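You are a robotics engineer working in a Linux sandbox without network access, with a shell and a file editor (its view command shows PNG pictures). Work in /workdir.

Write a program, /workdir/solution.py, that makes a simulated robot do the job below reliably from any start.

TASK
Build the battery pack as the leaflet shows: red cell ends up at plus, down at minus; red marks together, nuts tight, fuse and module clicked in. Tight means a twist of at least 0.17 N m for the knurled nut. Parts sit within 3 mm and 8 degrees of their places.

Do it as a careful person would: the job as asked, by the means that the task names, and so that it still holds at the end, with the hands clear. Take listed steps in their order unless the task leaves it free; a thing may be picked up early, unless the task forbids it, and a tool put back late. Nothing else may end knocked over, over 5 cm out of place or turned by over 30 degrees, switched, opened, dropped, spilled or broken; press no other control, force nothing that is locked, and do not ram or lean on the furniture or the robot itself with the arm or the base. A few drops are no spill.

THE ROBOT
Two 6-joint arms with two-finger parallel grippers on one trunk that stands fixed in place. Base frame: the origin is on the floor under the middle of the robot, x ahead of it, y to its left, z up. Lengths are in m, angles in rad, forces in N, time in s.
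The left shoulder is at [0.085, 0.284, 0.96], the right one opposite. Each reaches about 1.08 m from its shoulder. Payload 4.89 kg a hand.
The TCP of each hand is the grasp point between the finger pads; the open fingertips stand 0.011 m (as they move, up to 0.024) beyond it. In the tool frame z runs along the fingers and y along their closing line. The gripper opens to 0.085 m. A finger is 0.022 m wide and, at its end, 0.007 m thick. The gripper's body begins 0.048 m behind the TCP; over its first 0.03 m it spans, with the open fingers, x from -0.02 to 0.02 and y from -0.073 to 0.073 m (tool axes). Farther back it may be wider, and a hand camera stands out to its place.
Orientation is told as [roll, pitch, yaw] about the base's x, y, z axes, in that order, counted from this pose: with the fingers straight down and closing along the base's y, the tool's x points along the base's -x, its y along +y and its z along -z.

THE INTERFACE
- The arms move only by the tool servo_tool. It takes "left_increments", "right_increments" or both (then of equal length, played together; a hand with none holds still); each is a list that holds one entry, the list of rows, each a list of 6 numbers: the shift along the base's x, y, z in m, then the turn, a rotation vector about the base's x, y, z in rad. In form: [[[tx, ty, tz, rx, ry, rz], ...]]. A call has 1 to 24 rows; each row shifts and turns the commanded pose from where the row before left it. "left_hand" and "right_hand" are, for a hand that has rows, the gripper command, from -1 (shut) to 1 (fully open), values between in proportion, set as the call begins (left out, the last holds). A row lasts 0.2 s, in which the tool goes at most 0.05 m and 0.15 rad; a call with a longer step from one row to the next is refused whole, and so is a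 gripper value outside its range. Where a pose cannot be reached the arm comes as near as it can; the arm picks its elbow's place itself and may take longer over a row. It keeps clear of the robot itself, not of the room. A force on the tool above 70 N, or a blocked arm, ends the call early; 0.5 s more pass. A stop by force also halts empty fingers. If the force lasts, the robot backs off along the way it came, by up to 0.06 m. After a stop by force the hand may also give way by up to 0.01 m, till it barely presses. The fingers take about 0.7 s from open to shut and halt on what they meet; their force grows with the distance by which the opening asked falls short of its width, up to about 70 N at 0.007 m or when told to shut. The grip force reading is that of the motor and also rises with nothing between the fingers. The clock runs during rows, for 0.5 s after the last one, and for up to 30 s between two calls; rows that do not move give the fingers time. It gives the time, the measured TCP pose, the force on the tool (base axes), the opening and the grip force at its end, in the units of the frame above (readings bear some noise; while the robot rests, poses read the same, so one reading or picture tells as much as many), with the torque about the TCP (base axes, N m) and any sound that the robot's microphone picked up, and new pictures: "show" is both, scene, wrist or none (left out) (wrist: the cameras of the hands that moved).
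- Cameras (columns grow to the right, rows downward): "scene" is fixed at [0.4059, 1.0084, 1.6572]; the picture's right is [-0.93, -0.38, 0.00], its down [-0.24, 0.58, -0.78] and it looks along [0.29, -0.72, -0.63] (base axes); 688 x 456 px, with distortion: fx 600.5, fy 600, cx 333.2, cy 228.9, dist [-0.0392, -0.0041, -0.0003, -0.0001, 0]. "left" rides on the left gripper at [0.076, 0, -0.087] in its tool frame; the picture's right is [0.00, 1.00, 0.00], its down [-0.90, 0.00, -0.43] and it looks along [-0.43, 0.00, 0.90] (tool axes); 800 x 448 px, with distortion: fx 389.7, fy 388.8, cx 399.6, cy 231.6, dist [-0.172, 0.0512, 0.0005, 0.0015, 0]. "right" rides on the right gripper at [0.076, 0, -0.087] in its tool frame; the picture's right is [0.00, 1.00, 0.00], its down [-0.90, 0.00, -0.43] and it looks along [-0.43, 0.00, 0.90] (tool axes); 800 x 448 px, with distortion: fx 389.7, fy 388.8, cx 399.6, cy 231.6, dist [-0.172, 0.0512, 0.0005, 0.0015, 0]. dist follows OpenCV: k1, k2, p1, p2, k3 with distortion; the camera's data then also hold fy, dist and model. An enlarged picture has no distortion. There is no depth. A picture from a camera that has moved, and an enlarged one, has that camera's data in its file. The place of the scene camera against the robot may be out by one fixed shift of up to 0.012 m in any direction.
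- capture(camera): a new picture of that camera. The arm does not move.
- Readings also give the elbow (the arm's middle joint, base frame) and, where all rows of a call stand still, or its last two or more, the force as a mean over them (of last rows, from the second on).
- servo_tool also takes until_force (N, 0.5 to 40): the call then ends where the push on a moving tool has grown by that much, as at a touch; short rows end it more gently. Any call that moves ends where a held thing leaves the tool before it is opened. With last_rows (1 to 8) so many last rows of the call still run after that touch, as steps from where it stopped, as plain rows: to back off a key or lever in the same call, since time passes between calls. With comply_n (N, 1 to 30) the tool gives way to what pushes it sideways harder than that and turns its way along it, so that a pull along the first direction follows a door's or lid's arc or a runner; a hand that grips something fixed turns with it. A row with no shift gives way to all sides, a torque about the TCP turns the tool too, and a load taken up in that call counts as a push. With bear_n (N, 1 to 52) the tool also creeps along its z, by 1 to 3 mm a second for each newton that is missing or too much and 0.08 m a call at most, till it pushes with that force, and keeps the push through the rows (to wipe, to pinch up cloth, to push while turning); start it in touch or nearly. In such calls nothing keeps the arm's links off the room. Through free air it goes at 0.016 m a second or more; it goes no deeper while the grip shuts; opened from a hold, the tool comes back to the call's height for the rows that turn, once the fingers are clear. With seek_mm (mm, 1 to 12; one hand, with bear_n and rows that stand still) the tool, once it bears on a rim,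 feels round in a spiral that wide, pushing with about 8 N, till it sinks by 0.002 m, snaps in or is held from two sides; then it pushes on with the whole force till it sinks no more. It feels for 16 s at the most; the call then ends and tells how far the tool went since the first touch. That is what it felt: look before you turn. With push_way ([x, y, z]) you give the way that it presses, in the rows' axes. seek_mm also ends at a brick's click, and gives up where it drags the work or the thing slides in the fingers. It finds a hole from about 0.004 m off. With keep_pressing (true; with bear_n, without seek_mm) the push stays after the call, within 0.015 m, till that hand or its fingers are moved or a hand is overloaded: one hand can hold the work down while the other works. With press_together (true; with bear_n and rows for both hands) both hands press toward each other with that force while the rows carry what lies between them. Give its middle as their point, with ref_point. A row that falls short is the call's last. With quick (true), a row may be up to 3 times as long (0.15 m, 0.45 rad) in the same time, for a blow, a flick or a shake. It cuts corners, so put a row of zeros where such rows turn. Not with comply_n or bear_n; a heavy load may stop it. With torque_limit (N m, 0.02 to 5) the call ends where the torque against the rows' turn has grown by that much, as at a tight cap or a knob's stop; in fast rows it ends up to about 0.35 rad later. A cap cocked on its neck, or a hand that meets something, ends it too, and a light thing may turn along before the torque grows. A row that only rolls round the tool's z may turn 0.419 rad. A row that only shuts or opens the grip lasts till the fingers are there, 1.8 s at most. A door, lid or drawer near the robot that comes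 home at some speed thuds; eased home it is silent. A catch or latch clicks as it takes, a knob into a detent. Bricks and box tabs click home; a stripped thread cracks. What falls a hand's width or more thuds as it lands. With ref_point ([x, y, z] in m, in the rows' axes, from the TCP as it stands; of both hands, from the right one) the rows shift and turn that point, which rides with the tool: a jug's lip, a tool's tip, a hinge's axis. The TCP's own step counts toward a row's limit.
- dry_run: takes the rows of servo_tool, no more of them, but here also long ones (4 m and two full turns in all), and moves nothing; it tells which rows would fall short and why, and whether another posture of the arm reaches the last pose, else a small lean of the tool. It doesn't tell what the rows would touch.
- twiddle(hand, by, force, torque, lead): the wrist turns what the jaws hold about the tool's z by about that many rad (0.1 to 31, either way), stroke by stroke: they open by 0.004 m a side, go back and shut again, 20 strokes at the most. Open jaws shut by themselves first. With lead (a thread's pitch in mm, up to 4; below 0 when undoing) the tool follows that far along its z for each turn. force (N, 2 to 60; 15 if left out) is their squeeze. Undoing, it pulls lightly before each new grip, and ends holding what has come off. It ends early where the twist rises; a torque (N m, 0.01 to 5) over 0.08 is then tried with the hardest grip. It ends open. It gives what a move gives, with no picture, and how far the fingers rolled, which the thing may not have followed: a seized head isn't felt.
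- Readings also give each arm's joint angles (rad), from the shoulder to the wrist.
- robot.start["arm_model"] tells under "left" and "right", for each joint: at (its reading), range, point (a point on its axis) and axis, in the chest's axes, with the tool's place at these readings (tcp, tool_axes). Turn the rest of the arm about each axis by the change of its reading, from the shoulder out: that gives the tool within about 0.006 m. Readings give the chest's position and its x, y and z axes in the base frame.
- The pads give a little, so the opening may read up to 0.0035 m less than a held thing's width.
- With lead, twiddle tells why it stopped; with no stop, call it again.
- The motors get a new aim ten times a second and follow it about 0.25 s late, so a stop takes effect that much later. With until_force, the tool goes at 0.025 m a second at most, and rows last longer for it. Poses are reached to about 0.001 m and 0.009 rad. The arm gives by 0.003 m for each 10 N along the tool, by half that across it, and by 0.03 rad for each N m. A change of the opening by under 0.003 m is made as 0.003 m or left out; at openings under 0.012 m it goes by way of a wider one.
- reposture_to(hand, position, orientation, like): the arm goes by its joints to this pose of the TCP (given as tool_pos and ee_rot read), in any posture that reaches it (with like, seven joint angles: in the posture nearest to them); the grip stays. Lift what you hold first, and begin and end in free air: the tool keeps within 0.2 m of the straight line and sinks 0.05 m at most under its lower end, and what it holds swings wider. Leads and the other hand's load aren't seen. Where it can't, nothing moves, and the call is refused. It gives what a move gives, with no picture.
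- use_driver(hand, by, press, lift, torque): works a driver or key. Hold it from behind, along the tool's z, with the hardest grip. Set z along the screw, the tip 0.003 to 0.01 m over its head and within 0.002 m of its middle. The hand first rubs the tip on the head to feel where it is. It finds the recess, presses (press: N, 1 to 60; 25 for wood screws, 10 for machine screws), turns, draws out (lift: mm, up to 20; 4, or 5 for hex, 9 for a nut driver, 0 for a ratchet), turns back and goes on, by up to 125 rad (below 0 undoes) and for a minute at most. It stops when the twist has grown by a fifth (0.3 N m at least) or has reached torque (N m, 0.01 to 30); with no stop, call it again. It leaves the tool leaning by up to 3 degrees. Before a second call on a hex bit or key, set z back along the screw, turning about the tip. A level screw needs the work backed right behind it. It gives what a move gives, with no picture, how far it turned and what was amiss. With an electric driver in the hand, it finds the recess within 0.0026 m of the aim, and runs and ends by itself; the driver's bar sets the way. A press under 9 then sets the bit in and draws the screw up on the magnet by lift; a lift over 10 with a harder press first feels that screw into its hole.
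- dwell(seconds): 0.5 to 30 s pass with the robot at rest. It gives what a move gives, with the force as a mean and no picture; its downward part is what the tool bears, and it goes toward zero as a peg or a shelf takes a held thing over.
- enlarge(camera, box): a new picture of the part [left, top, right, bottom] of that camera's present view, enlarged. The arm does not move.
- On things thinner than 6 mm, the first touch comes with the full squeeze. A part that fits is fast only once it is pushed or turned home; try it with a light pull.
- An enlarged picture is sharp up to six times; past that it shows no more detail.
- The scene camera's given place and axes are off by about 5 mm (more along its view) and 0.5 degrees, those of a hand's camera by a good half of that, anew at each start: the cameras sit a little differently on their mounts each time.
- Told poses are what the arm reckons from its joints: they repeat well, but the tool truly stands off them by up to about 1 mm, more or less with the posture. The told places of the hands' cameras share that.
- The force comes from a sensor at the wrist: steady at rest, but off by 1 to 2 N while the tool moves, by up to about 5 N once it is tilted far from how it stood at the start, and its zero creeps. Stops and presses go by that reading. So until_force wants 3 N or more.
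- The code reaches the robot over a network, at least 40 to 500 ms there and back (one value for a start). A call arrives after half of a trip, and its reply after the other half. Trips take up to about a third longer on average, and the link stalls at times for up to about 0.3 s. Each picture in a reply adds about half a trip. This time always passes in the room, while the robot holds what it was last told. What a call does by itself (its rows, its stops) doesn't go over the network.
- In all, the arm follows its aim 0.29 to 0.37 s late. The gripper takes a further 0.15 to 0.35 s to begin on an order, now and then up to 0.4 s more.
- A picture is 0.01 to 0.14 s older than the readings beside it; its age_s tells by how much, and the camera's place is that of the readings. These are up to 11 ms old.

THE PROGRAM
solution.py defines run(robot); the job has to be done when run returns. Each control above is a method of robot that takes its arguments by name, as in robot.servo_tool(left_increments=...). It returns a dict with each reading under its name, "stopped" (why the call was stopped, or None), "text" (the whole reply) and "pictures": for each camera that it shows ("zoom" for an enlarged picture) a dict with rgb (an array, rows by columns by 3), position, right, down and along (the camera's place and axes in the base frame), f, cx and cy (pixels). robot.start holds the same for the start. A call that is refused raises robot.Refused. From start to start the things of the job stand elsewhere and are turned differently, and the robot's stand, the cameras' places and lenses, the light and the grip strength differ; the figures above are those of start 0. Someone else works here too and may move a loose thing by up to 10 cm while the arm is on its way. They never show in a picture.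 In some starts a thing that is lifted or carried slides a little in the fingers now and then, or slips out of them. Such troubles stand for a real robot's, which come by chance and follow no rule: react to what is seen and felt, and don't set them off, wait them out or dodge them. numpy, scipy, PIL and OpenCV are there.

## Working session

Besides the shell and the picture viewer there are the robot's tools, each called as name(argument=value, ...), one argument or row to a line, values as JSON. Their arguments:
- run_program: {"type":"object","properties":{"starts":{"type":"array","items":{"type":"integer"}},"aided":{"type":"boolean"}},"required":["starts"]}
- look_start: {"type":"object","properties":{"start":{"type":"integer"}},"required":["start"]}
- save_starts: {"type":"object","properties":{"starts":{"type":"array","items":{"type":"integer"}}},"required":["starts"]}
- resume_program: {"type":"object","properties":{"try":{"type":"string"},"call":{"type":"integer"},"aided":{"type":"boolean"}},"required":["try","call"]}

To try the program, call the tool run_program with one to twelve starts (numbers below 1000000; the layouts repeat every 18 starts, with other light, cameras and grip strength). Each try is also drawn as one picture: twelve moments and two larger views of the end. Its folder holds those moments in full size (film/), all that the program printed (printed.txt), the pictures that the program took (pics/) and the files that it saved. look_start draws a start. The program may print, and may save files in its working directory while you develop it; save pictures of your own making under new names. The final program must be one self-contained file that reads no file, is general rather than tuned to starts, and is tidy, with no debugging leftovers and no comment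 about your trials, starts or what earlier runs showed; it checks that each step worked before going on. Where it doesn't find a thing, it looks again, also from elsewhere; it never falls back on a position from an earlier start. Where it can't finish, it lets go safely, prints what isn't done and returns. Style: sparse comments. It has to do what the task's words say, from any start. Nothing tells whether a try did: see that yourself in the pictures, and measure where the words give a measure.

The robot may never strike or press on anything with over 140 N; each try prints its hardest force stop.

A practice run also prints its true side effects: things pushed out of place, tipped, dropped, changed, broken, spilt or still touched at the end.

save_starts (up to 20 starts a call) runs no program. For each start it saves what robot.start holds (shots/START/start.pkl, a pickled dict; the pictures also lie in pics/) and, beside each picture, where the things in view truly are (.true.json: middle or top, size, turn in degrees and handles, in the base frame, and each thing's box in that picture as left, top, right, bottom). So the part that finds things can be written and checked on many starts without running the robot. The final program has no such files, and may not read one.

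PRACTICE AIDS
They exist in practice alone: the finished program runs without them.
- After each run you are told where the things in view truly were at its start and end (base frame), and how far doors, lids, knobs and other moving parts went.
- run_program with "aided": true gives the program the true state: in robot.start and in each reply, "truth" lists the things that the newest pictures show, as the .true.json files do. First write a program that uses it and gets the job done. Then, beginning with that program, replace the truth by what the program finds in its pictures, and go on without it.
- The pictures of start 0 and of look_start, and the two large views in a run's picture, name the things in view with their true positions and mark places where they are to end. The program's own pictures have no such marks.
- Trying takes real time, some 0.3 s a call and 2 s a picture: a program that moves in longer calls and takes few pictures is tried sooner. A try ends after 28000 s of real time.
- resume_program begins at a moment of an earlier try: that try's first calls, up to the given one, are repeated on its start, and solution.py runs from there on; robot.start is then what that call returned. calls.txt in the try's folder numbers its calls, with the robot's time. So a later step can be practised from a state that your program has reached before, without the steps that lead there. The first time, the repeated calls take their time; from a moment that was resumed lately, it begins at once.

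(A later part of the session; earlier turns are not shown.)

```bash
cd /workdir && cat src/38_reach.py src/40_arm.py src/45_plan.py
```

```text
# ---------------------------------------------------------------- reach and clearance

UPPER_ARM, FOREARM, WRIST_SIDE, WRIST_DROP, HAND_LENGTH = 0.425, 0.392, 0.134, 0.1, 0.242
JOINT_RANGE = np.array([[-2.967, -1.658, 0.035, -1.152, -2.967, -3.054], [2.967, 1.955, 2.862, 4.765, 2.967, 3.054]])
LINK_RADIUS, ROLL_END = 0.058, 2.8
BALL = np.array([unit(np.array(way, float)) for way in itertools.product((-1, 0, 1), repeat=3) if any(way)])


def pointing(position, yaw=0, lean=0):
    return shift(*position) @ turn(Z, yaw) @ turn(Y, 180 - lean)


def raised(pose, height):
    return shift(z=height) @ pose


def dot(a, b):
    return (a * b).sum(-1)


class Linkage:
    """The kinematics of one arm, elbow up. Takes stacks of poses and of joint angles."""

    def __init__(self, name):
        self.name = name
        self.side = 1 if name == 'left' else -1
        self.bias = np.zeros(3)

    @property
    def base(self):
        return np.array([0.06, 0.42 * self.side, 0.96]) + self.bias

    @staticmethod
    def plane(swing):
        cos, sin = np.cos(swing), np.sin(swing)
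        return np.stack([cos, sin, 0 * cos], -1), np.stack([-sin, cos, 0 * cos], -1)

    def solve(self, poses):
        """The joint angles, and a cost that grows toward the arm's limits and is infinite beyond them."""
        way = poses[..., :3, 2]
        wrist = poses[..., :3, 3] - HAND_LENGTH * way - self.base
        swing = np.arctan2(wrist[..., 1], wrist[..., 0])
        swing = swing + self.side * np.arcsin(WRIST_SIDE / np.maximum(np.hypot(wrist[..., 0], wrist[..., 1]), WRIST_SIDE))
        ahead, aside = self.plane(swing)
        bend = np.arcsin(np.clip(self.side * dot(way, aside), -1, 1))
        pitch = np.arctan2(-dot(way, ahead), -way[..., 2])
        link = np.cos(pitch)[..., None] * ahead - np.sin(pitch)[..., None] * Z
        end = wrist - WRIST_DROP * link
        span = np.linalg.norm(np.stack([dot(end, ahead), end[..., 2]]), axis=0)
        elbow = np.arccos(np.clip((span ** 2 - UPPER_ARM ** 2 - FOREARM ** 2) / (2 * UPPER_ARM * FOREARM), -1, 1))
        shoulder = np.arctan2(dot(end, ahead), end[..., 2]) - np.arctan2(FOREARM * np.sin(elbow), UPPER_ARM + FOREARM * np.cos(elbow))
        roll = np.arctan2(self.side * dot(np.cross(link, poses[..., :3, 0]), way), -dot(link, poses[..., :3, 0]))
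        joints = np.stack([-self.side * swing, shoulder, elbow, shoulder + elbow - pitch, bend + np.pi / 2, roll], -1)
        slack = UPPER_ARM + FOREARM - span
        room = np.minimum(joints - JOINT_RANGE[0], JOINT_RANGE[1] - joints)[..., [0, 1, 3, 4, 5]].min(-1)
        good = (slack > 0.003) & (room > 0.06) & (np.abs(bend) < 1.3)
        return joints, np.where(good, 0.008 / np.maximum(slack, 1e-3) + 0.04 / np.maximum(room, 1e-3) + 0.02 * roll ** 2, np.inf)

    def chain(self, joints):
        """The tool's pose, and the middles of balls that cover the forearm and the wrist."""
        swing, shoulder, elbow, wrist, bend, roll = np.moveaxis(joints[..., None], -2, 0)
        ahead, aside = self.plane(-self.side * swing[..., 0])
        pitch = shoulder + elbow - wrist
        start = self.base + UPPER_ARM * (np.sin(shoulder) * ahead + np.cos(shoulder) * Z)
        end = start + FOREARM * (np.sin(shoulder + elbow) * ahead + np.cos(shoulder + elbow) * Z)
        link = np.cos(pitch) * ahead - np.sin(pitch) * Z
        way = -np.sin(bend) * (np.sin(pitch) * ahead + np.cos(pitch) * Z) - self.side * np.cos(bend) * aside
        corner = end - self.side * WRIST_SIDE * aside
        hub = corner + WRIST_DROP * link
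        x = -np.cos(roll) * link + self.side * np.sin(roll) * np.cross(way, link)
        poses = np.tile(np.eye(4), (*joints.shape[:-1], 1, 1))
        poses[..., :3, :] = np.stack([x, np.cross(way, x), way, hub + HAND_LENGTH * way], -1)
        balls = [end + share * (start - end) for share in (0, 0.25, 0.5)] + [(end + corner) / 2, corner, hub, hub + 0.05 * way]
        return poses, np.stack(balls, -2)

    def within_reach(self, pose):
        for _ in range(60):
            if self.solve(pose)[1] < 1:
                break
            pose = shift(*0.006 * unit((self.base - pose[:3, 3]) * [1, 1, 0])) @ pose
        return pose


def skin(balls):
    return (balls[..., None, :] + LINK_RADIUS * BALL).reshape(-1, 3)


ROOM = [box((BENCH[0][0], 400), (-800, 800), (-60, TABLE)), box(*BOARD, (TABLE, MAT)), box((BENCH[0][1], 400), (-800, 800), (TABLE, 300)),
        box((BENCH[0][0], 400), (640, 800), (TABLE, 300)), box((BENCH[0][0], 400), (-800, -700), (TABLE, 300))]
UNSEEN = [box(*BENCH, (TABLE, 60))]
TIGHT, ROOMY, WIDE = 1, 3, 14


class Terrain:
    """The heights of everything on the bench, on a millimetre grid, widened by a margin."""

    def __init__(self, pack, things):
        self.corner = pack[:2, 3] - (0.35, 0.75)
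        heights = np.full((700, 1500), pack[2, 3] - 0.1, np.float32)
        solids = [apply(pose, piece.points) for pieces, pose in [(ROOM, pack), *things] for piece in pieces if piece.planes is not None]
        for points in sorted(solids, key=lambda points: points[:, 2].max()):
            spots = np.rint((points[:, :2] - self.corner)[:, ::-1] / MM * 16).astype(np.int32)
            cv2.fillConvexPoly(heights, cv2.convexHull(spots), float(points[:, 2].max()), shift=4)
        self.maps = {margin: cv2.dilate(heights, cv2.getStructuringElement(cv2.MORPH_ELLIPSE, (2 * margin + 1,) * 2))
                     for margin in (TIGHT, ROOMY, WIDE)}

    def height(self, points, margin):
        spots = np.clip(((points[..., :2] - self.corner) / MM + 0.5).astype(int), 0, (699, 1499))
        return self.maps[margin][spots[..., 0], spots[..., 1]]

    def rise(self, points, margin):
        """How far the points must go up to be clear; below zero, how far they may come down."""
        return float((self.height(points, margin) - points[:, 2]).max())


# ---------------------------------------------------------------- the arms

class Trouble(Exception):
    pass


class Link:
    """The robot and its newest readings."""

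    def __init__(self, robot):
        self.robot, self.reading = robot, dict(robot.start)

    def call(self, control, **arguments):
        try:
            reply = getattr(self.robot, control)(**arguments)
        except self.robot.Refused as refusal:
            raise Trouble(f'{control} was refused: {refusal}')
        self.reading.update(reply)
        return reply


class Arm(Linkage):
    def __init__(self, link, name):
        super().__init__(name)
        self.link = link
        self.correction = np.eye(4)
        self.lens = View(link.reading['pictures'][name])
        self.mount = inverse(self.pose) @ self.lens.told
        self.aim = self.pose
        self.held = self.hold = self.grasp = None
        self.mishaps = Counter()

    def read(self, key):
        return np.array(self.link.reading[f'{self.name}_{key}'])

    @property
    def pose(self):
        pose = shift(*self.read('tool_pos') + self.bias)
        pose[:3, :3] = Rotation.from_euler('xyz', self.read('ee_rot')).as_matrix()
        return pose @ turn(Y, 180)

    @property
    def joints(self):
        return np.delete(self.read('joint angles'), 2)

    @property
    def opening(self):
        return float(self.read('gripper_width')) / MM

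    def play(self, poses, opening=None, **options):
        """Steers the commanded pose through these poses. Gives the reason if that was stopped."""
        if opening is not None:
            options[f'{self.name}_hand'] = float(np.clip(opening / 42.5 - 1, -1, 1))
        for first in range(0, len(poses), 24):
            stretch = [self.aim, *poses[first:first + 24]]
            rows = [between(a, b).round(6).tolist() for a, b in zip(stretch, stretch[1:])]
            stopped = self.link.call('servo_tool', **{f'{self.name}_increments': [rows]}, **options)['stopped']
            # Readings scatter round the commanded pose, so they only nudge its estimate.
            miss = between(stretch[-1], self.pose)
            self.aim = self.pose if stopped or np.linalg.norm(miss[:3]) > 1.5 * MM else nudge(stretch[-1], 0.3 * miss)
            if stopped:
                return stopped

    def follow(self, poses, opening=None):
        stopped = self.play([*poses, poses[-1]], opening)
        if stopped:
            raise Trouble(f'the {self.name} arm was stopped: {stopped}')
        if distance(self.pose, poses[-1]) > 0.01:
            raise Trouble(f'the {self.name} arm fell short')

    def stretch(self, target, step):
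        way = between(self.aim, target)
        count = int(max(np.linalg.norm(way[:3]) / step, np.linalg.norm(way[3:]) / (3 * step))) + 1
        return [nudge(self.aim, way * k / count) for k in range(1, count + 1)]

    def line(self, target, step=0.03, opening=None):
        self.follow(self.stretch(target, step), opening)

    def settle(self, target):
        """The arm ignores very small steps, so it takes up the last bit with a hop."""
        for _ in range(2):
            miss = between(self.pose, target)
            if np.linalg.norm(miss[:2]) < 0.3 * MM and np.linalg.norm(miss[3:]) < 0.006:
                break
            self.aim = self.pose
            self.follow([raised(target, 3 * MM), target])

    def feel(self, target, force=4.0, opening=None, step=0.005):
        """Goes straight toward the target. True if it touched something on the way."""
        return bool(self.play(self.stretch(target, step), opening, until_force=force))

    def set_opening(self, width):
        self.play([self.aim], width)

    def bear(self, force, rows, **options):
        reply = self.link.call('servo_tool', **{f'{self.name}_increments': [[[0.0] * 6] * rows]}, bear_n=force, push_way=[0, 0, -1], **options)
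        note('  bear', force, between(self.aim, self.pose) / MM, self.read('force'), reply.get('heard'), str(reply['stopped'])[30:90])
        self.aim = self.pose
        return reply.get('heard')

    def push(self, force, rows=2, **options):
        """Bears down with this force and eases off again. Gives the lowest pose and what was heard."""
        heard, loaded = self.bear(force, rows, **options), self.pose
        for _ in range(3):
            if self.read('force')[2] < 8:
                break
            self.bear(4, rows, comply_n=2)
        return min(loaded, self.pose, key=lambda pose: pose[2, 3]), heard

    def roll_left(self, pose, way):
        """How many degrees the wrist can still roll from this pose, about the tool's z (way 1) or against it (way -1)."""
        return np.degrees(ROLL_END + way * self.side * self.solve(pose)[0][5])

    def roll(self, way, opening=None, step=23, pivot=np.eye(4), **options):
        """Sets the fingers, then rolls the wrist as far as it goes."""
        degrees = way * self.roll_left(self.aim, way)
        angles = np.linspace(0, degrees, int(abs(degrees) / step) + 2)
        return self.play([self.aim @ pivot @ turn(Z, a) @ inverse(pivot) for a in angles], opening, **options)

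    def sweep(self, start, end):
        """Joint angles from start to end, close enough for one row each."""
        count = 1
        while True:
            joints = np.linspace(start, end, count + 1)
            poses = self.chain(joints)[0]
            steps = np.array([between(a, b) for a, b in zip(poses, poses[1:])])
            excess = max(np.linalg.norm(steps[:, :3], axis=1).max() / 0.046, np.linalg.norm(steps[:, 3:], axis=1).max() / 0.138)
            if excess <= 1:
                return joints[1:]
            count = max(count + 1, int(count * excess))

    def cloud(self):
        opening = max(round(self.opening), 0)
        if self.held is None:
            return hand_cloud(OPEN, min(opening, OPEN))[::3]
        return np.vstack([hand_cloud(opening, opening)[::3], apply(self.grasp, self.held.part.cloud)])

    def route(self, target, terrain, other, berth=0.015):
        """Poses that lead to the target over everything on the bench and clear of the other arm, if there are any."""
        goal, strain = self.solve(target)
        if not np.isfinite(strain):
            raise Trouble(f'a pose is out of the {self.name} arm\'s reach')
        own = self.cloud()
        theirs = cKDTree(np.vstack([apply(other.pose, other.cloud()), skin(other.chain(other.joints)[1])]))

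        def room(joints):
            pose, balls = self.chain(joints)
            points = np.vstack([apply(pose, own), skin(balls)])
            return min(-terrain.rise(points, WIDE), theirs.query(points[::4], distance_upper_bound=berth + 0.02)[0].min() - berth)

        needed = min(0.008, room(self.joints) - 0.002, max(room(goal) - 0.002, 0))
        for height, back in ((0, 0), (0.03, 0), (0.06, 0), (0.1, 0), (0.15, 0), (0.06, 0.12), (0.15, 0.2)):
            aside = shift(-back, self.side * back, height)
            stops = [self.solve(self.within_reach(aside @ pose))[0] for pose in (self.pose, target) if height]
            stops = [self.joints, *stops, goal]
            path = np.vstack([self.sweep(a, b) for a, b in zip(stops, stops[1:])])
            halves = (path + np.vstack([stops[0], path[:-1]])) / 2
            if all(room(joints) >= needed for joints in np.vstack([path, halves])):
                return self.chain(path)[0]

    def travel(self, poses):
        if poses is None:
            raise Trouble(f'there is no free way for the {self.name} arm')
        self.follow(poses, OPEN if self.held is None else None)

    def view(self, picture):
        picture = dict(picture, position=np.array(picture['position']) + self.bias)
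        return View(picture, self.correction, [(finger_pieces(self.opening * MM), self.pose)])

    def look(self):
        return self.view(self.link.call('capture', camera=self.name)['pictures'][self.name])

    def look_at(self, points):
        """An enlarged picture that takes in these points."""
        pixels = np.clip(self.lens.project(points, self.pose @ self.mount @ self.correction), 0, self.lens.size)
        low, high = pixels.min(0), pixels.max(0)
        half = self.lens.size / 2 * np.clip(((high - low + 30) / self.lens.size).max(), 1 / 6, 1)
        middle = np.clip((low + high) / 2, half, self.lens.size - half)
        area = np.r_[middle - half, middle + half].astype(int).tolist()
        return self.view(self.link.call('enlarge', camera=self.name, box=area)['pictures']['zoom'])


# ---------------------------------------------------------------- planning

Grab = namedtuple('Grab', 'cost arm hold twin opening short')
Meeting = namedtuple('Meeting', 'pose twin')
Leg = namedtuple('Leg', 'cost grabs goal')
Shove = namedtuple('Shove', 'cost arm start end')
HOVER, HEADROOM = 0.055, 0.014
MISHAP_COST, HANDOVER_COST, RELAY_COST, BLIND_COST = 1.5, 4.0, 8.0, 14.0
PASSING_GAP = 8


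def squared_up(part, pose):
    """For a round part, the like pose whose y axis is level."""
    if not part.round:
        return pose
    axis = pose[:3, 2]
    if abs(axis[2]) > 0.999:
        return frame(pose[:3, 3], X, Z * np.sign(axis[2]))
    return frame(pose[:3, 3], np.cross(np.cross(Z, axis), axis), axis)


class Planner:
    """Chooses hands and holds that take one kind of part from one pose to another."""

    def __init__(self, part, arms, pack, terrain):
        self.part, self.arms, self.pack, self.terrain = part, arms, pack, terrain
        self.meetings = {}

    def clearance(self, tool, hold, gaps, short):
        """(cost, opening, height lost) of the best way to fit the fingers in here."""
        ways = []
        for rank, gap in enumerate(gaps):
            opening = min(round(hold.width + 2 * gap), OPEN)
            points = apply(tool, hand_cloud(opening, round(hold.width)))
            for margin, cost in ((ROOMY, 0), (TIGHT, 1.2)):
                lost = self.terrain.rise(points, margin) + 0.6 * MM
                if lost <= short:
                    ways.append((cost + 0.6 * rank + max(lost, 0) * 60, opening, max(lost, 0)))
            if ways and min(ways)[0] < 0.6:
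                break
        return min(ways, default=None)

    def grabs(self, pose, holds=None, gaps=(7, 3.5), short=0.0):
        """The best way to apply each hold with each hand to the part at this pose."""
        found = {}
        twins = np.array(self.part.twins)
        lift = max(HOVER, self.terrain.rise(apply(pose, self.part.cloud), WIDE) + HEADROOM)
        for hold in holds or HOLDS[self.part]:
            tools = pose @ twins @ hold.pose
            downward = (tools[:, 2, 2] < -0.42) & (np.abs(tools[:, 2, 1]) < 0.3)
            if not downward.any():
                continue
            fits = functools.cache(lambda k: self.clearance(tools[k], hold, gaps, short))
            for arm in self.arms:
                joints, strain = arm.solve(tools)
                costs = np.where(downward, np.maximum(strain, arm.solve(raised(tools, lift))[1]), np.inf)
                costs += (1 + tools[:, 2, 2]) + 4 * np.abs(tools[:, 2, 1]) + hold.cost / 2 + MISHAP_COST * max(arm.mishaps[hold] - 1, 0)
                best = np.inf
                for k in np.argsort(costs):
                    if costs[k] >= best:
                        break
                    if fits(k) and costs[k] + fits(k)[0] < best and self.terrain.rise(skin(arm.chain(joints[k])[1]), WIDE) < -0.01:
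                        clear = self.terrain.rise(apply(tools[k], hand_cloud(OPEN, round(hold.width))), WIDE) + HEADROOM
                        if clear < lift or np.isfinite(arm.solve(raised(tools[k], clear))[1]):
                            best = costs[k] + fits(k)[0]
                            found[arm, hold] = Grab(best, arm, hold, twins[k], *fits(k)[1:])
        return found

    def meeting(self, giver, taker):
        """Where the part is best passed between two grabs, the hands coming from above and from their own sides."""
        key = giver.arm, giver.hold, taker.hold
        if key not in self.meetings:
            self.meetings[key] = None
            best = 0
            for twin in self.part.twins[::6 if self.part.round else 1]:
                tools = giver.hold.pose, twin @ taker.hold.pose
                room = hands_apart(tools, [round(grab.hold.width + 2 * PASSING_GAP) for grab in (giver, taker)])
                ways = tools[0][:3, 2], tools[1][:3, 2]
                if room <= best or not 80 < angle(*ways) < 140:
                    continue
                lie = frame(np.zeros(3), Y, -Z) @ inverse(frame(np.zeros(3), giver.arm.side * (ways[1] - ways[0]), ways[0] + ways[1]))
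                for height, (x, y) in itertools.product((0.115, 0.15), ((-0.04, 0.1), (-0.09, 0.04), (-0.14, -0.05))):
                    pose = shift(*self.pack[:3, 3] + (x, y, height)) @ lie
                    if all(self.roomy(grab.arm, pose @ tool) for grab, tool in zip((giver, taker), tools)):
                        best, self.meetings[key] = room, Meeting(pose, twin)
                        break
        return self.meetings[key]

    def roomy(self, arm, tool):
        joints, strain = arm.solve(np.array([tool, tool @ shift(z=-0.08)]))
        points = np.vstack([apply(tool, hand_cloud(40, 40)), skin(arm.chain(joints[0])[1])])
        return strain.max() < 0.8 and self.terrain.rise(points, WIDE) < -HEADROOM

    def link(self, start, end, goal):
        """The cheapest leg from the grabs at the start to those at the goal, by way of the other hand if need be."""
        legs = [Leg(start[key].cost + end[key].cost, (start[key], end[key]), goal) for key in start if key in end]
        passing = [Grab(0, arm, hold, np.eye(4), 0, 0) for arm in self.arms for hold in HOLDS[self.part] if hold.passing]
        for first, last in itertools.product(start.values(), end.values()) if passing else ():
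            cost = first.cost + last.cost + HANDOVER_COST
            if first.arm is last.arm:
                legs += [Leg(cost + HANDOVER_COST / 2, (first, middle, last), goal) for middle in passing if middle.arm is not first.arm]
            elif first.hold.passing or last.hold.passing:
                legs.append(Leg(cost, (first, last), goal))
        for leg in sorted(legs, key=lambda leg: leg.cost):
            if all(a.arm is b.arm or self.meeting(a, b) for a, b in zip(leg.grabs, leg.grabs[1:])):
                return leg

    def free_poses(self, near):
        """Ways to set the part down on open stretches of the mat."""
        spots = apply(self.pack, np.array(grid_of(range(-150, 180, 10), range(-350, 351, 10), [MAT])) * MM)
        flat = np.abs(self.terrain.maps[TIGHT] - spots[0, 2]) < 2 * MM
        room = cv2.distanceTransform(flat.astype(np.uint8), cv2.DIST_L2, 5)[tuple(((spots[:, :2] - self.terrain.corner) / MM).astype(int).T)] * MM
        room -= min(self.part.radius, 0.06)
        worth = np.where(room > 0.004, np.minimum(room, 0.03), -np.inf) - 0.03 * np.linalg.norm(spots - near, axis=1) - 0.1 * np.maximum(spots[:, 0] - 0.75, 0)
        for _ in range(5):
            spot = spots[worth.argmax()]
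            if not np.isfinite(worth.max()):
                return
            worth[np.linalg.norm(spots - spot, axis=1) < 0.07] = -np.inf
            for lie in self.part.settings:
                for yaw in [0] if self.part.round and abs(lie[2, 2]) > 0.9 else range(0, 360, 30):
                    pose = shift(*spot) @ turn(Z, yaw) @ lie
                    if self.terrain.rise(apply(pose, self.part.cloud), ROOMY) < 2 * MM:
                        yield pose

    def relay(self, start, end, near):
        """The first leg of the cheapest way that sets the part down once or twice."""
        holds = dict.fromkeys(HOLDS[self.part] + [grab.hold for grab in sorted(start.values(), key=lambda grab: grab.cost)[:6]])
        stops = [(pose, grabs) for pose in self.free_poses(near) if (grabs := self.grabs(pose, holds, (7,)))]
        into = [(leg, grabs) for pose, grabs in stops if (leg := self.link(start, grabs, pose))]
        onward = [(leg.cost, grabs) for _, grabs in stops if (leg := self.link(grabs, end, None))]
        ways = [(first.cost + cost, first) for first, grabs in into for cost, others in onward if grabs is others]
        if not ways:
            ways = [(first.cost + grabs[key].cost + others[key].cost + cost + RELAY_COST, first)
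                    for first, grabs in into for cost, others in onward for key in grabs if key in others]
        cost, first = min(ways, key=lambda way: way[0], default=(0, None))
        return first and first._replace(cost=cost + RELAY_COST)

    def pushers(self, cloud, bearing, length):
        """The ways to push these points that far along the ground with the shut fingertips."""
        way, middle = turn(Z, bearing)[:3, 0], cloud.mean(0)
        ground = self.terrain.height(middle, TIGHT)
        for yaw, lean in itertools.product(range(0, 360, 90), (0, 20, -20, 40)):
            tool = pointing(middle, bearing + yaw, lean) @ shift(z=-fingertip(0))
            points = apply(tool, hand_cloud(0, 0))
            step = Z * (ground + 2.5 * MM - points[:, 2].min())
            low = points[points[:, 2] + step[2] < cloud[:, 2].max() + 2 * MM]
            step += way * ((cloud @ way).min() - (low @ way).max() - 3 * MM)
            if all(self.terrain.rise(points + step + way * along, TIGHT) < -MM for along in np.linspace(0, length, 5)):
                start, end = shift(*step) @ tool, shift(*step + way * length) @ tool
                for arm in self.arms:
                    strain = arm.solve(np.array([start, end, raised(start, HOVER), raised(end, HOVER)]))[1].max()
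                    if np.isfinite(strain):
                        yield Shove(strain + abs(lean) / 20 + (yaw % 180 > 0) / 2, arm, start, end)

    def shove(self, pose):
        """The best way to push a part that no hold fits out of its tight spot."""
        cloud = apply(pose, self.part.cloud)
        core = cloud - (cloud - cloud.mean(0)) * (0.2, 0.2, 0)
        shoves = []
        for bearing, length in itertools.product(range(0, 360, 15), (0.02, 0.04, 0.07)):
            way = turn(Z, bearing)[:3, 0] * length
            if all(abs(self.terrain.rise(core + way * share, TIGHT)) < 4 * MM for share in np.linspace(0.1, 1, 10)):
                for shove in sorted(self.pushers(cloud, bearing, length), key=lambda shove: shove.cost)[:1]:
                    ends = [self.grabs(nudge(pose, np.r_[way, 0, 0, yaw]), None, (7,), 1.2 * MM) for yaw in (-0.5, 0, 0.5)]
                    shoves.append(shove._replace(cost=shove.cost - 20 * length - 2 * sum(len(grabs) ** 0.5 for grabs in ends)))
        return min(shoves, key=lambda shove: shove.cost, default=None)


def hands_apart(tools, openings):
    """The room between the bodies of two hands; none if their fingers meet."""
    clouds = [hand_cloud(opening, opening - 2 * PASSING_GAP)[::2] for opening in openings]
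    room = np.inf
    for mine, theirs in ((0, 1), (1, 0)):
        gaps = cKDTree(apply(tools[theirs], clouds[theirs])).query(apply(tools[mine], clouds[mine]), distance_upper_bound=0.06)[0]
        room = min(room, gaps[clouds[mine][:, 2] < -0.048].min(), 0.06) * (gaps.min() > 0.003)
    return room
```

```bash
cd /workdir && cat src/50_bench.py
```

```text
# ---------------------------------------------------------------- the bench: what lies where

PACK_GUESS = shift(0.82, 0, 0.778)
KIT = {PLATE: 1, SPACER: 1, GUARD: 2, CELL: 8, FUSE: 1, MODULE: 1, SLEEVE: 2, NUT: 2}
AREA = np.array(BENCH[0]) * MM, np.array(BENCH[1]) * MM, 2 * MM
SURVEY_SHIFTS = (0, 0), (0.03, 0.06), (-0.03, -0.05)


class Thing:
    def __init__(self, part, pose):
        self.part, self.pose = part, pose


def levelled(pose):
    return frame(pose[:3, 3], pose[:3, 0], Z)


class Bench:
    def __init__(self, robot):
        self.link = Link(robot)
        self.arms = [Arm(self.link, name) for name in HANDS]
        self.pack, self.plus_columns = PACK_GUESS, ()
        self.loose, self.built, self.surveyed, self.sweeps = [], [], False, 0

    def fixed(self):
        return [(HOLDER.pieces, self.pack), (FITTINGS.pieces, self.pack)] + [(part.pieces, self.pack @ pose) for part, pose in self.built]

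    def things(self, without=None):
        held = [without] + [arm.held for arm in self.arms]
        return self.fixed() + [(thing.part.pieces, thing.pose) for thing in self.loose if thing not in held]

    def terrain(self, without=None):
        return Terrain(self.pack, self.things(without) + [(UNSEEN, self.pack)] * (not self.surveyed))

    def other(self, arm):
        return self.arms[arm is self.arms[0]]

    def park(self, arm):
        spot = pointing((0.48, 0.46 * arm.side, 1.03))
        if distance(arm.pose, spot) > 0.02:
            arm.travel(arm.route(spot, self.terrain(), self.other(arm)))

    def go(self, arm, target):
        other, terrain = self.other(arm), self.terrain()
        crowded = arm.side * (target[1, 3] - other.pose[1, 3]) < 0.22 or distance(arm.pose, other.pose) < 0.2
        poses = None if crowded else arm.route(target, terrain, other, 0.06)
        if poses is None:
            self.park(other)
            poses = arm.route(target, terrain, other)
        arm.travel(poses)

    def look_from(self, arm, position, yaw=0, lean=0):
        self.park(self.other(arm))
        self.go(arm, arm.within_reach(pointing(position, yaw, lean)))
        return arm.look()

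    def find_holder(self):
        views = []
        for x, y in ((0.66, 0.05), (0.66, -0.2), (0.66, 0.3), (0.54, 0.05), (0.76, -0.1), (0.76, 0.2)):
            views.append(self.look_from(self.arms[y < 0], (x, y, 1.05)))
            found = recognise(HOLDER, Survey.over(views, self.pack, (-0.3, 0.3), (-0.5, 0.5), 2 * MM), 1)
            if found:
                self.pack = levelled(found[0][1])
                return
        raise Trouble('the holder was not found')

    def calibrate(self, arm):
        """Learns from pictures of the holder how the hand's camera sits and where this arm reckons the holder."""
        side, middle = arm.side, self.pack[:3, 3]
        stands = [((-0.05, 0.08 * side, 0.145), 0, 0), ((0, 0, 0.125), 0, 0), ((0, 0.05 * side, 0.145), -90 * side, 0),
                  ((0, 0.02 * side, 0.125), -150 * side, 0), ((-0.08, 0.08 * side, 0.125), -45 * side, 30),
                  ((-0.06, 0.04 * side, 0.125), 150 * side, -35)]
        views = []
        for offset, yaw, lean in stands + [(np.add(offset, (-0.02, 0.01, 0.03)), yaw / 2, lean) for offset, yaw, lean in stands]:
            views.append(self.look_from(arm, middle + offset, yaw, lean))
            if len(views) % len(stands) == 0:
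                tries = [calibrate(views, raised(self.pack, height * MM), arm.opening * MM) for height in (-8, -4, 0, 4, 8)]
                correction, pose, quality = max(tries, key=lambda entry: entry[2])
                note('calibrated', arm.name, between(np.eye(4), correction) / MM, between(self.pack, pose) / MM, quality)
                if quality > 0.5:
                    break
        else:
            raise Trouble(f'the {arm.name} camera does not make out the holder')
        arm.correction = correction
        if arm is self.arms[0]:
            self.pack = levelled(pose)
            for view in views:
                view.pose = view.told @ correction
            self.plus_columns = plus_marks(self.pack, views)
        offset = self.pack[:3, 3] - pose[:3, 3]
        arm.bias, arm.aim = arm.bias + offset, shift(*offset) @ arm.aim

    def close_ups(self, point, radius, count, without=None):
        """Enlarged pictures of a spot, from different sides."""
        terrain, others = self.terrain(), nearby(self.things(without), point)
        near = point + radius * np.array(grid_of((-0.5, 0.5), (-0.5, 0.5), (-0.2, 0.3)))
        stands = []
        for arm, yaw, lean in itertools.product(self.arms, range(-180, 180, 30), (0, -25, 15)):
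            tool = pointing(point, yaw, lean)
            camera = tool @ arm.mount
            tool = shift(*point - camera[:3, 3] - 0.21 * camera[:3, 2]) @ tool
            tool = raised(tool, max(terrain.rise(apply(tool, hand_cloud(OPEN, OPEN)), WIDE) + HEADROOM, 0))
            eye = (tool @ arm.mount)[:3, 3]
            unseen = np.any([hidden(pieces, apply(inverse(pose), eye), apply(inverse(pose), near)) for pieces, pose in others], 0).mean()
            away = distance(arm.pose, tool) + np.linalg.norm(between(arm.pose, tool)[3:]) / 6
            stands.append([arm.solve(tool)[1] + 6 * unseen + away + abs(lean) / 50, arm, tool, unit(eye - point)])
        for _ in range(count):
            cost, arm, tool, way = min(stands, key=lambda stand: stand[0])
            if not np.isfinite(cost):
                break
            self.go(arm, tool)
            yield arm.look_at(point + radius * BALL)
            for stand in stands:
                stand[0] += max(40 - angle(way, stand[3]), 0) / 8 + 2 * (stand[1] is not arm)

    def lying(self, part):
        return [thing for thing in self.loose if thing.part is part]

    def missing(self, part):
        return KIT[part] - sum(built is part for built, _ in self.built) - len(self.lying(part))

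    def find_coloured(self, views):
        survey = Survey.over(views, self.pack, *AREA)
        for part in KIT:
            if part.probes and self.missing(part):
                self.loose += [Thing(part, pose) for _, pose in recognise(part, survey, self.missing(part), self.things())]

    def find_plain(self, views):
        """Finds the sleeves and nuts; a closer look settles those that are doubtful or do not lie flat."""
        def open_spot(ground):
            return (any(self.missing(part) for part in PLAIN)
                    and all(np.linalg.norm((thing.pose[:3, 3] - ground)[:2]) > 0.014 for thing in self.loose))

        doubtful = []
        for _, ground in Survey.over(views, self.pack, *AREA, self.things()).oddities(10):
            if open_spot(ground):
                others = nearby(self.things(), ground)
                quality, part, pose = identify(ground, best_views(views, ground + 0.01 * Z, 3, others), others)
                note('spot', part.name, round(quality, 2), show(pose))
                if quality > 0.56 and abs(pose[2, 2]) > 0.99 and self.missing(part):
                    self.loose.append(Thing(part, pose))
                elif quality > 0.3:
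                    doubtful.append((quality, ground))
        for _, ground in sorted(doubtful, key=lambda entry: -entry[0])[:5]:
            if open_spot(ground):
                quality, part, pose = identify(ground, list(self.close_ups(ground + 0.008 * Z, 0.03, 2)), nearby(self.things(), ground))
                note('close', part.name, round(quality, 2), show(pose))
                if quality > 0.55 and self.missing(part):
                    self.loose.append(Thing(part, pose))

    def find_on_pack(self, part):
        """Looks for a part that may have fallen onto the pack."""
        views, known = list(self.close_ups(self.pack[:3, 3] + 0.04 * Z, 0.1, 3)), self.things()
        survey = Survey.over(views, self.pack, (-0.054, 0.055), (-0.09, 0.091), 2 * MM)
        survey.ground[..., 2] = ndimage.median_filter(Terrain(self.pack, self.fixed()).height(survey.ground, TIGHT), 9)
        if part.probes:
            found = recognise(part, survey, 1, known)
        else:
            spots = survey.ground[4::9, 4::9].reshape(-1, 3)
            found = [identify(spot, best_views(views, spot + 0.01 * Z, 2, known), known, [part])[::2] for spot in spots]
        worth, pose = max([entry for entry in found if not is_known(part, entry[1], known)], key=lambda entry: entry[0], default=(0, None))
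        note('on pack', part.name, worth, pose is not None and show(pose))
        if worth > 0.55:
            self.loose.append(Thing(part, pose))

    def keep_faces(self, nuts):
        """A nut's two faces look alike, so those found anew keep the face they were known to lie on."""
        for earlier in nuts:
            nut = min(self.lying(NUT), key=lambda nut: distance(nut.pose, earlier.pose), default=earlier)
            if distance(nut.pose, earlier.pose) < 0.12 and angle(nut.pose[:3, 2], earlier.pose[:3, 2]) > 135:
                nut.pose = nut.pose @ FLIPPED

    def survey(self, known=(), lost=None):
        """Looks over the whole bench and finds the loose parts anew; from other stands too while any is missing."""
        self.surveyed, views, nuts = False, [], self.lying(NUT)
        for _ in range(2):
            dx, dy = SURVEY_SHIFTS[self.sweeps % len(SURVEY_SHIFTS)]
            self.sweeps += 1
            for k, y in enumerate((0.4, 0.22, 0.04, -0.14, -0.32)):
                for x in (-0.02, -0.13)[::(-1) ** k]:
                    views.append(self.look_from(self.arms[y < 0], self.pack[:3, 3] + (x + dx, y + dy, 0.22)))
            self.loose = list(known)
            self.find_coloured(views)
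            self.find_plain(views)
            if lost and self.missing(lost):
                self.find_on_pack(lost)
            self.keep_faces(nuts)
            note('survey', [(thing.part.name, show(thing.pose)) for thing in self.loose])
            if not any(self.missing(part) for part in KIT):
                break
        self.surveyed = True

    def confirm(self, thing, view):
        """Measures a thing again. False if it is no longer there."""
        worth, pose = search(thing.part, thing.pose, [view], [0], nearby(self.things(thing), thing.pose[:3, 3]))
        note('confirm', thing.part.name, round(worth, 2), between(thing.pose, pose) / MM)
        there = worth > (0.45 if thing.part.probes else 0.35) and angle(pose[:3, 2], thing.pose[:3, 2]) < 30
        if there:
            thing.pose = pose
        return there
```

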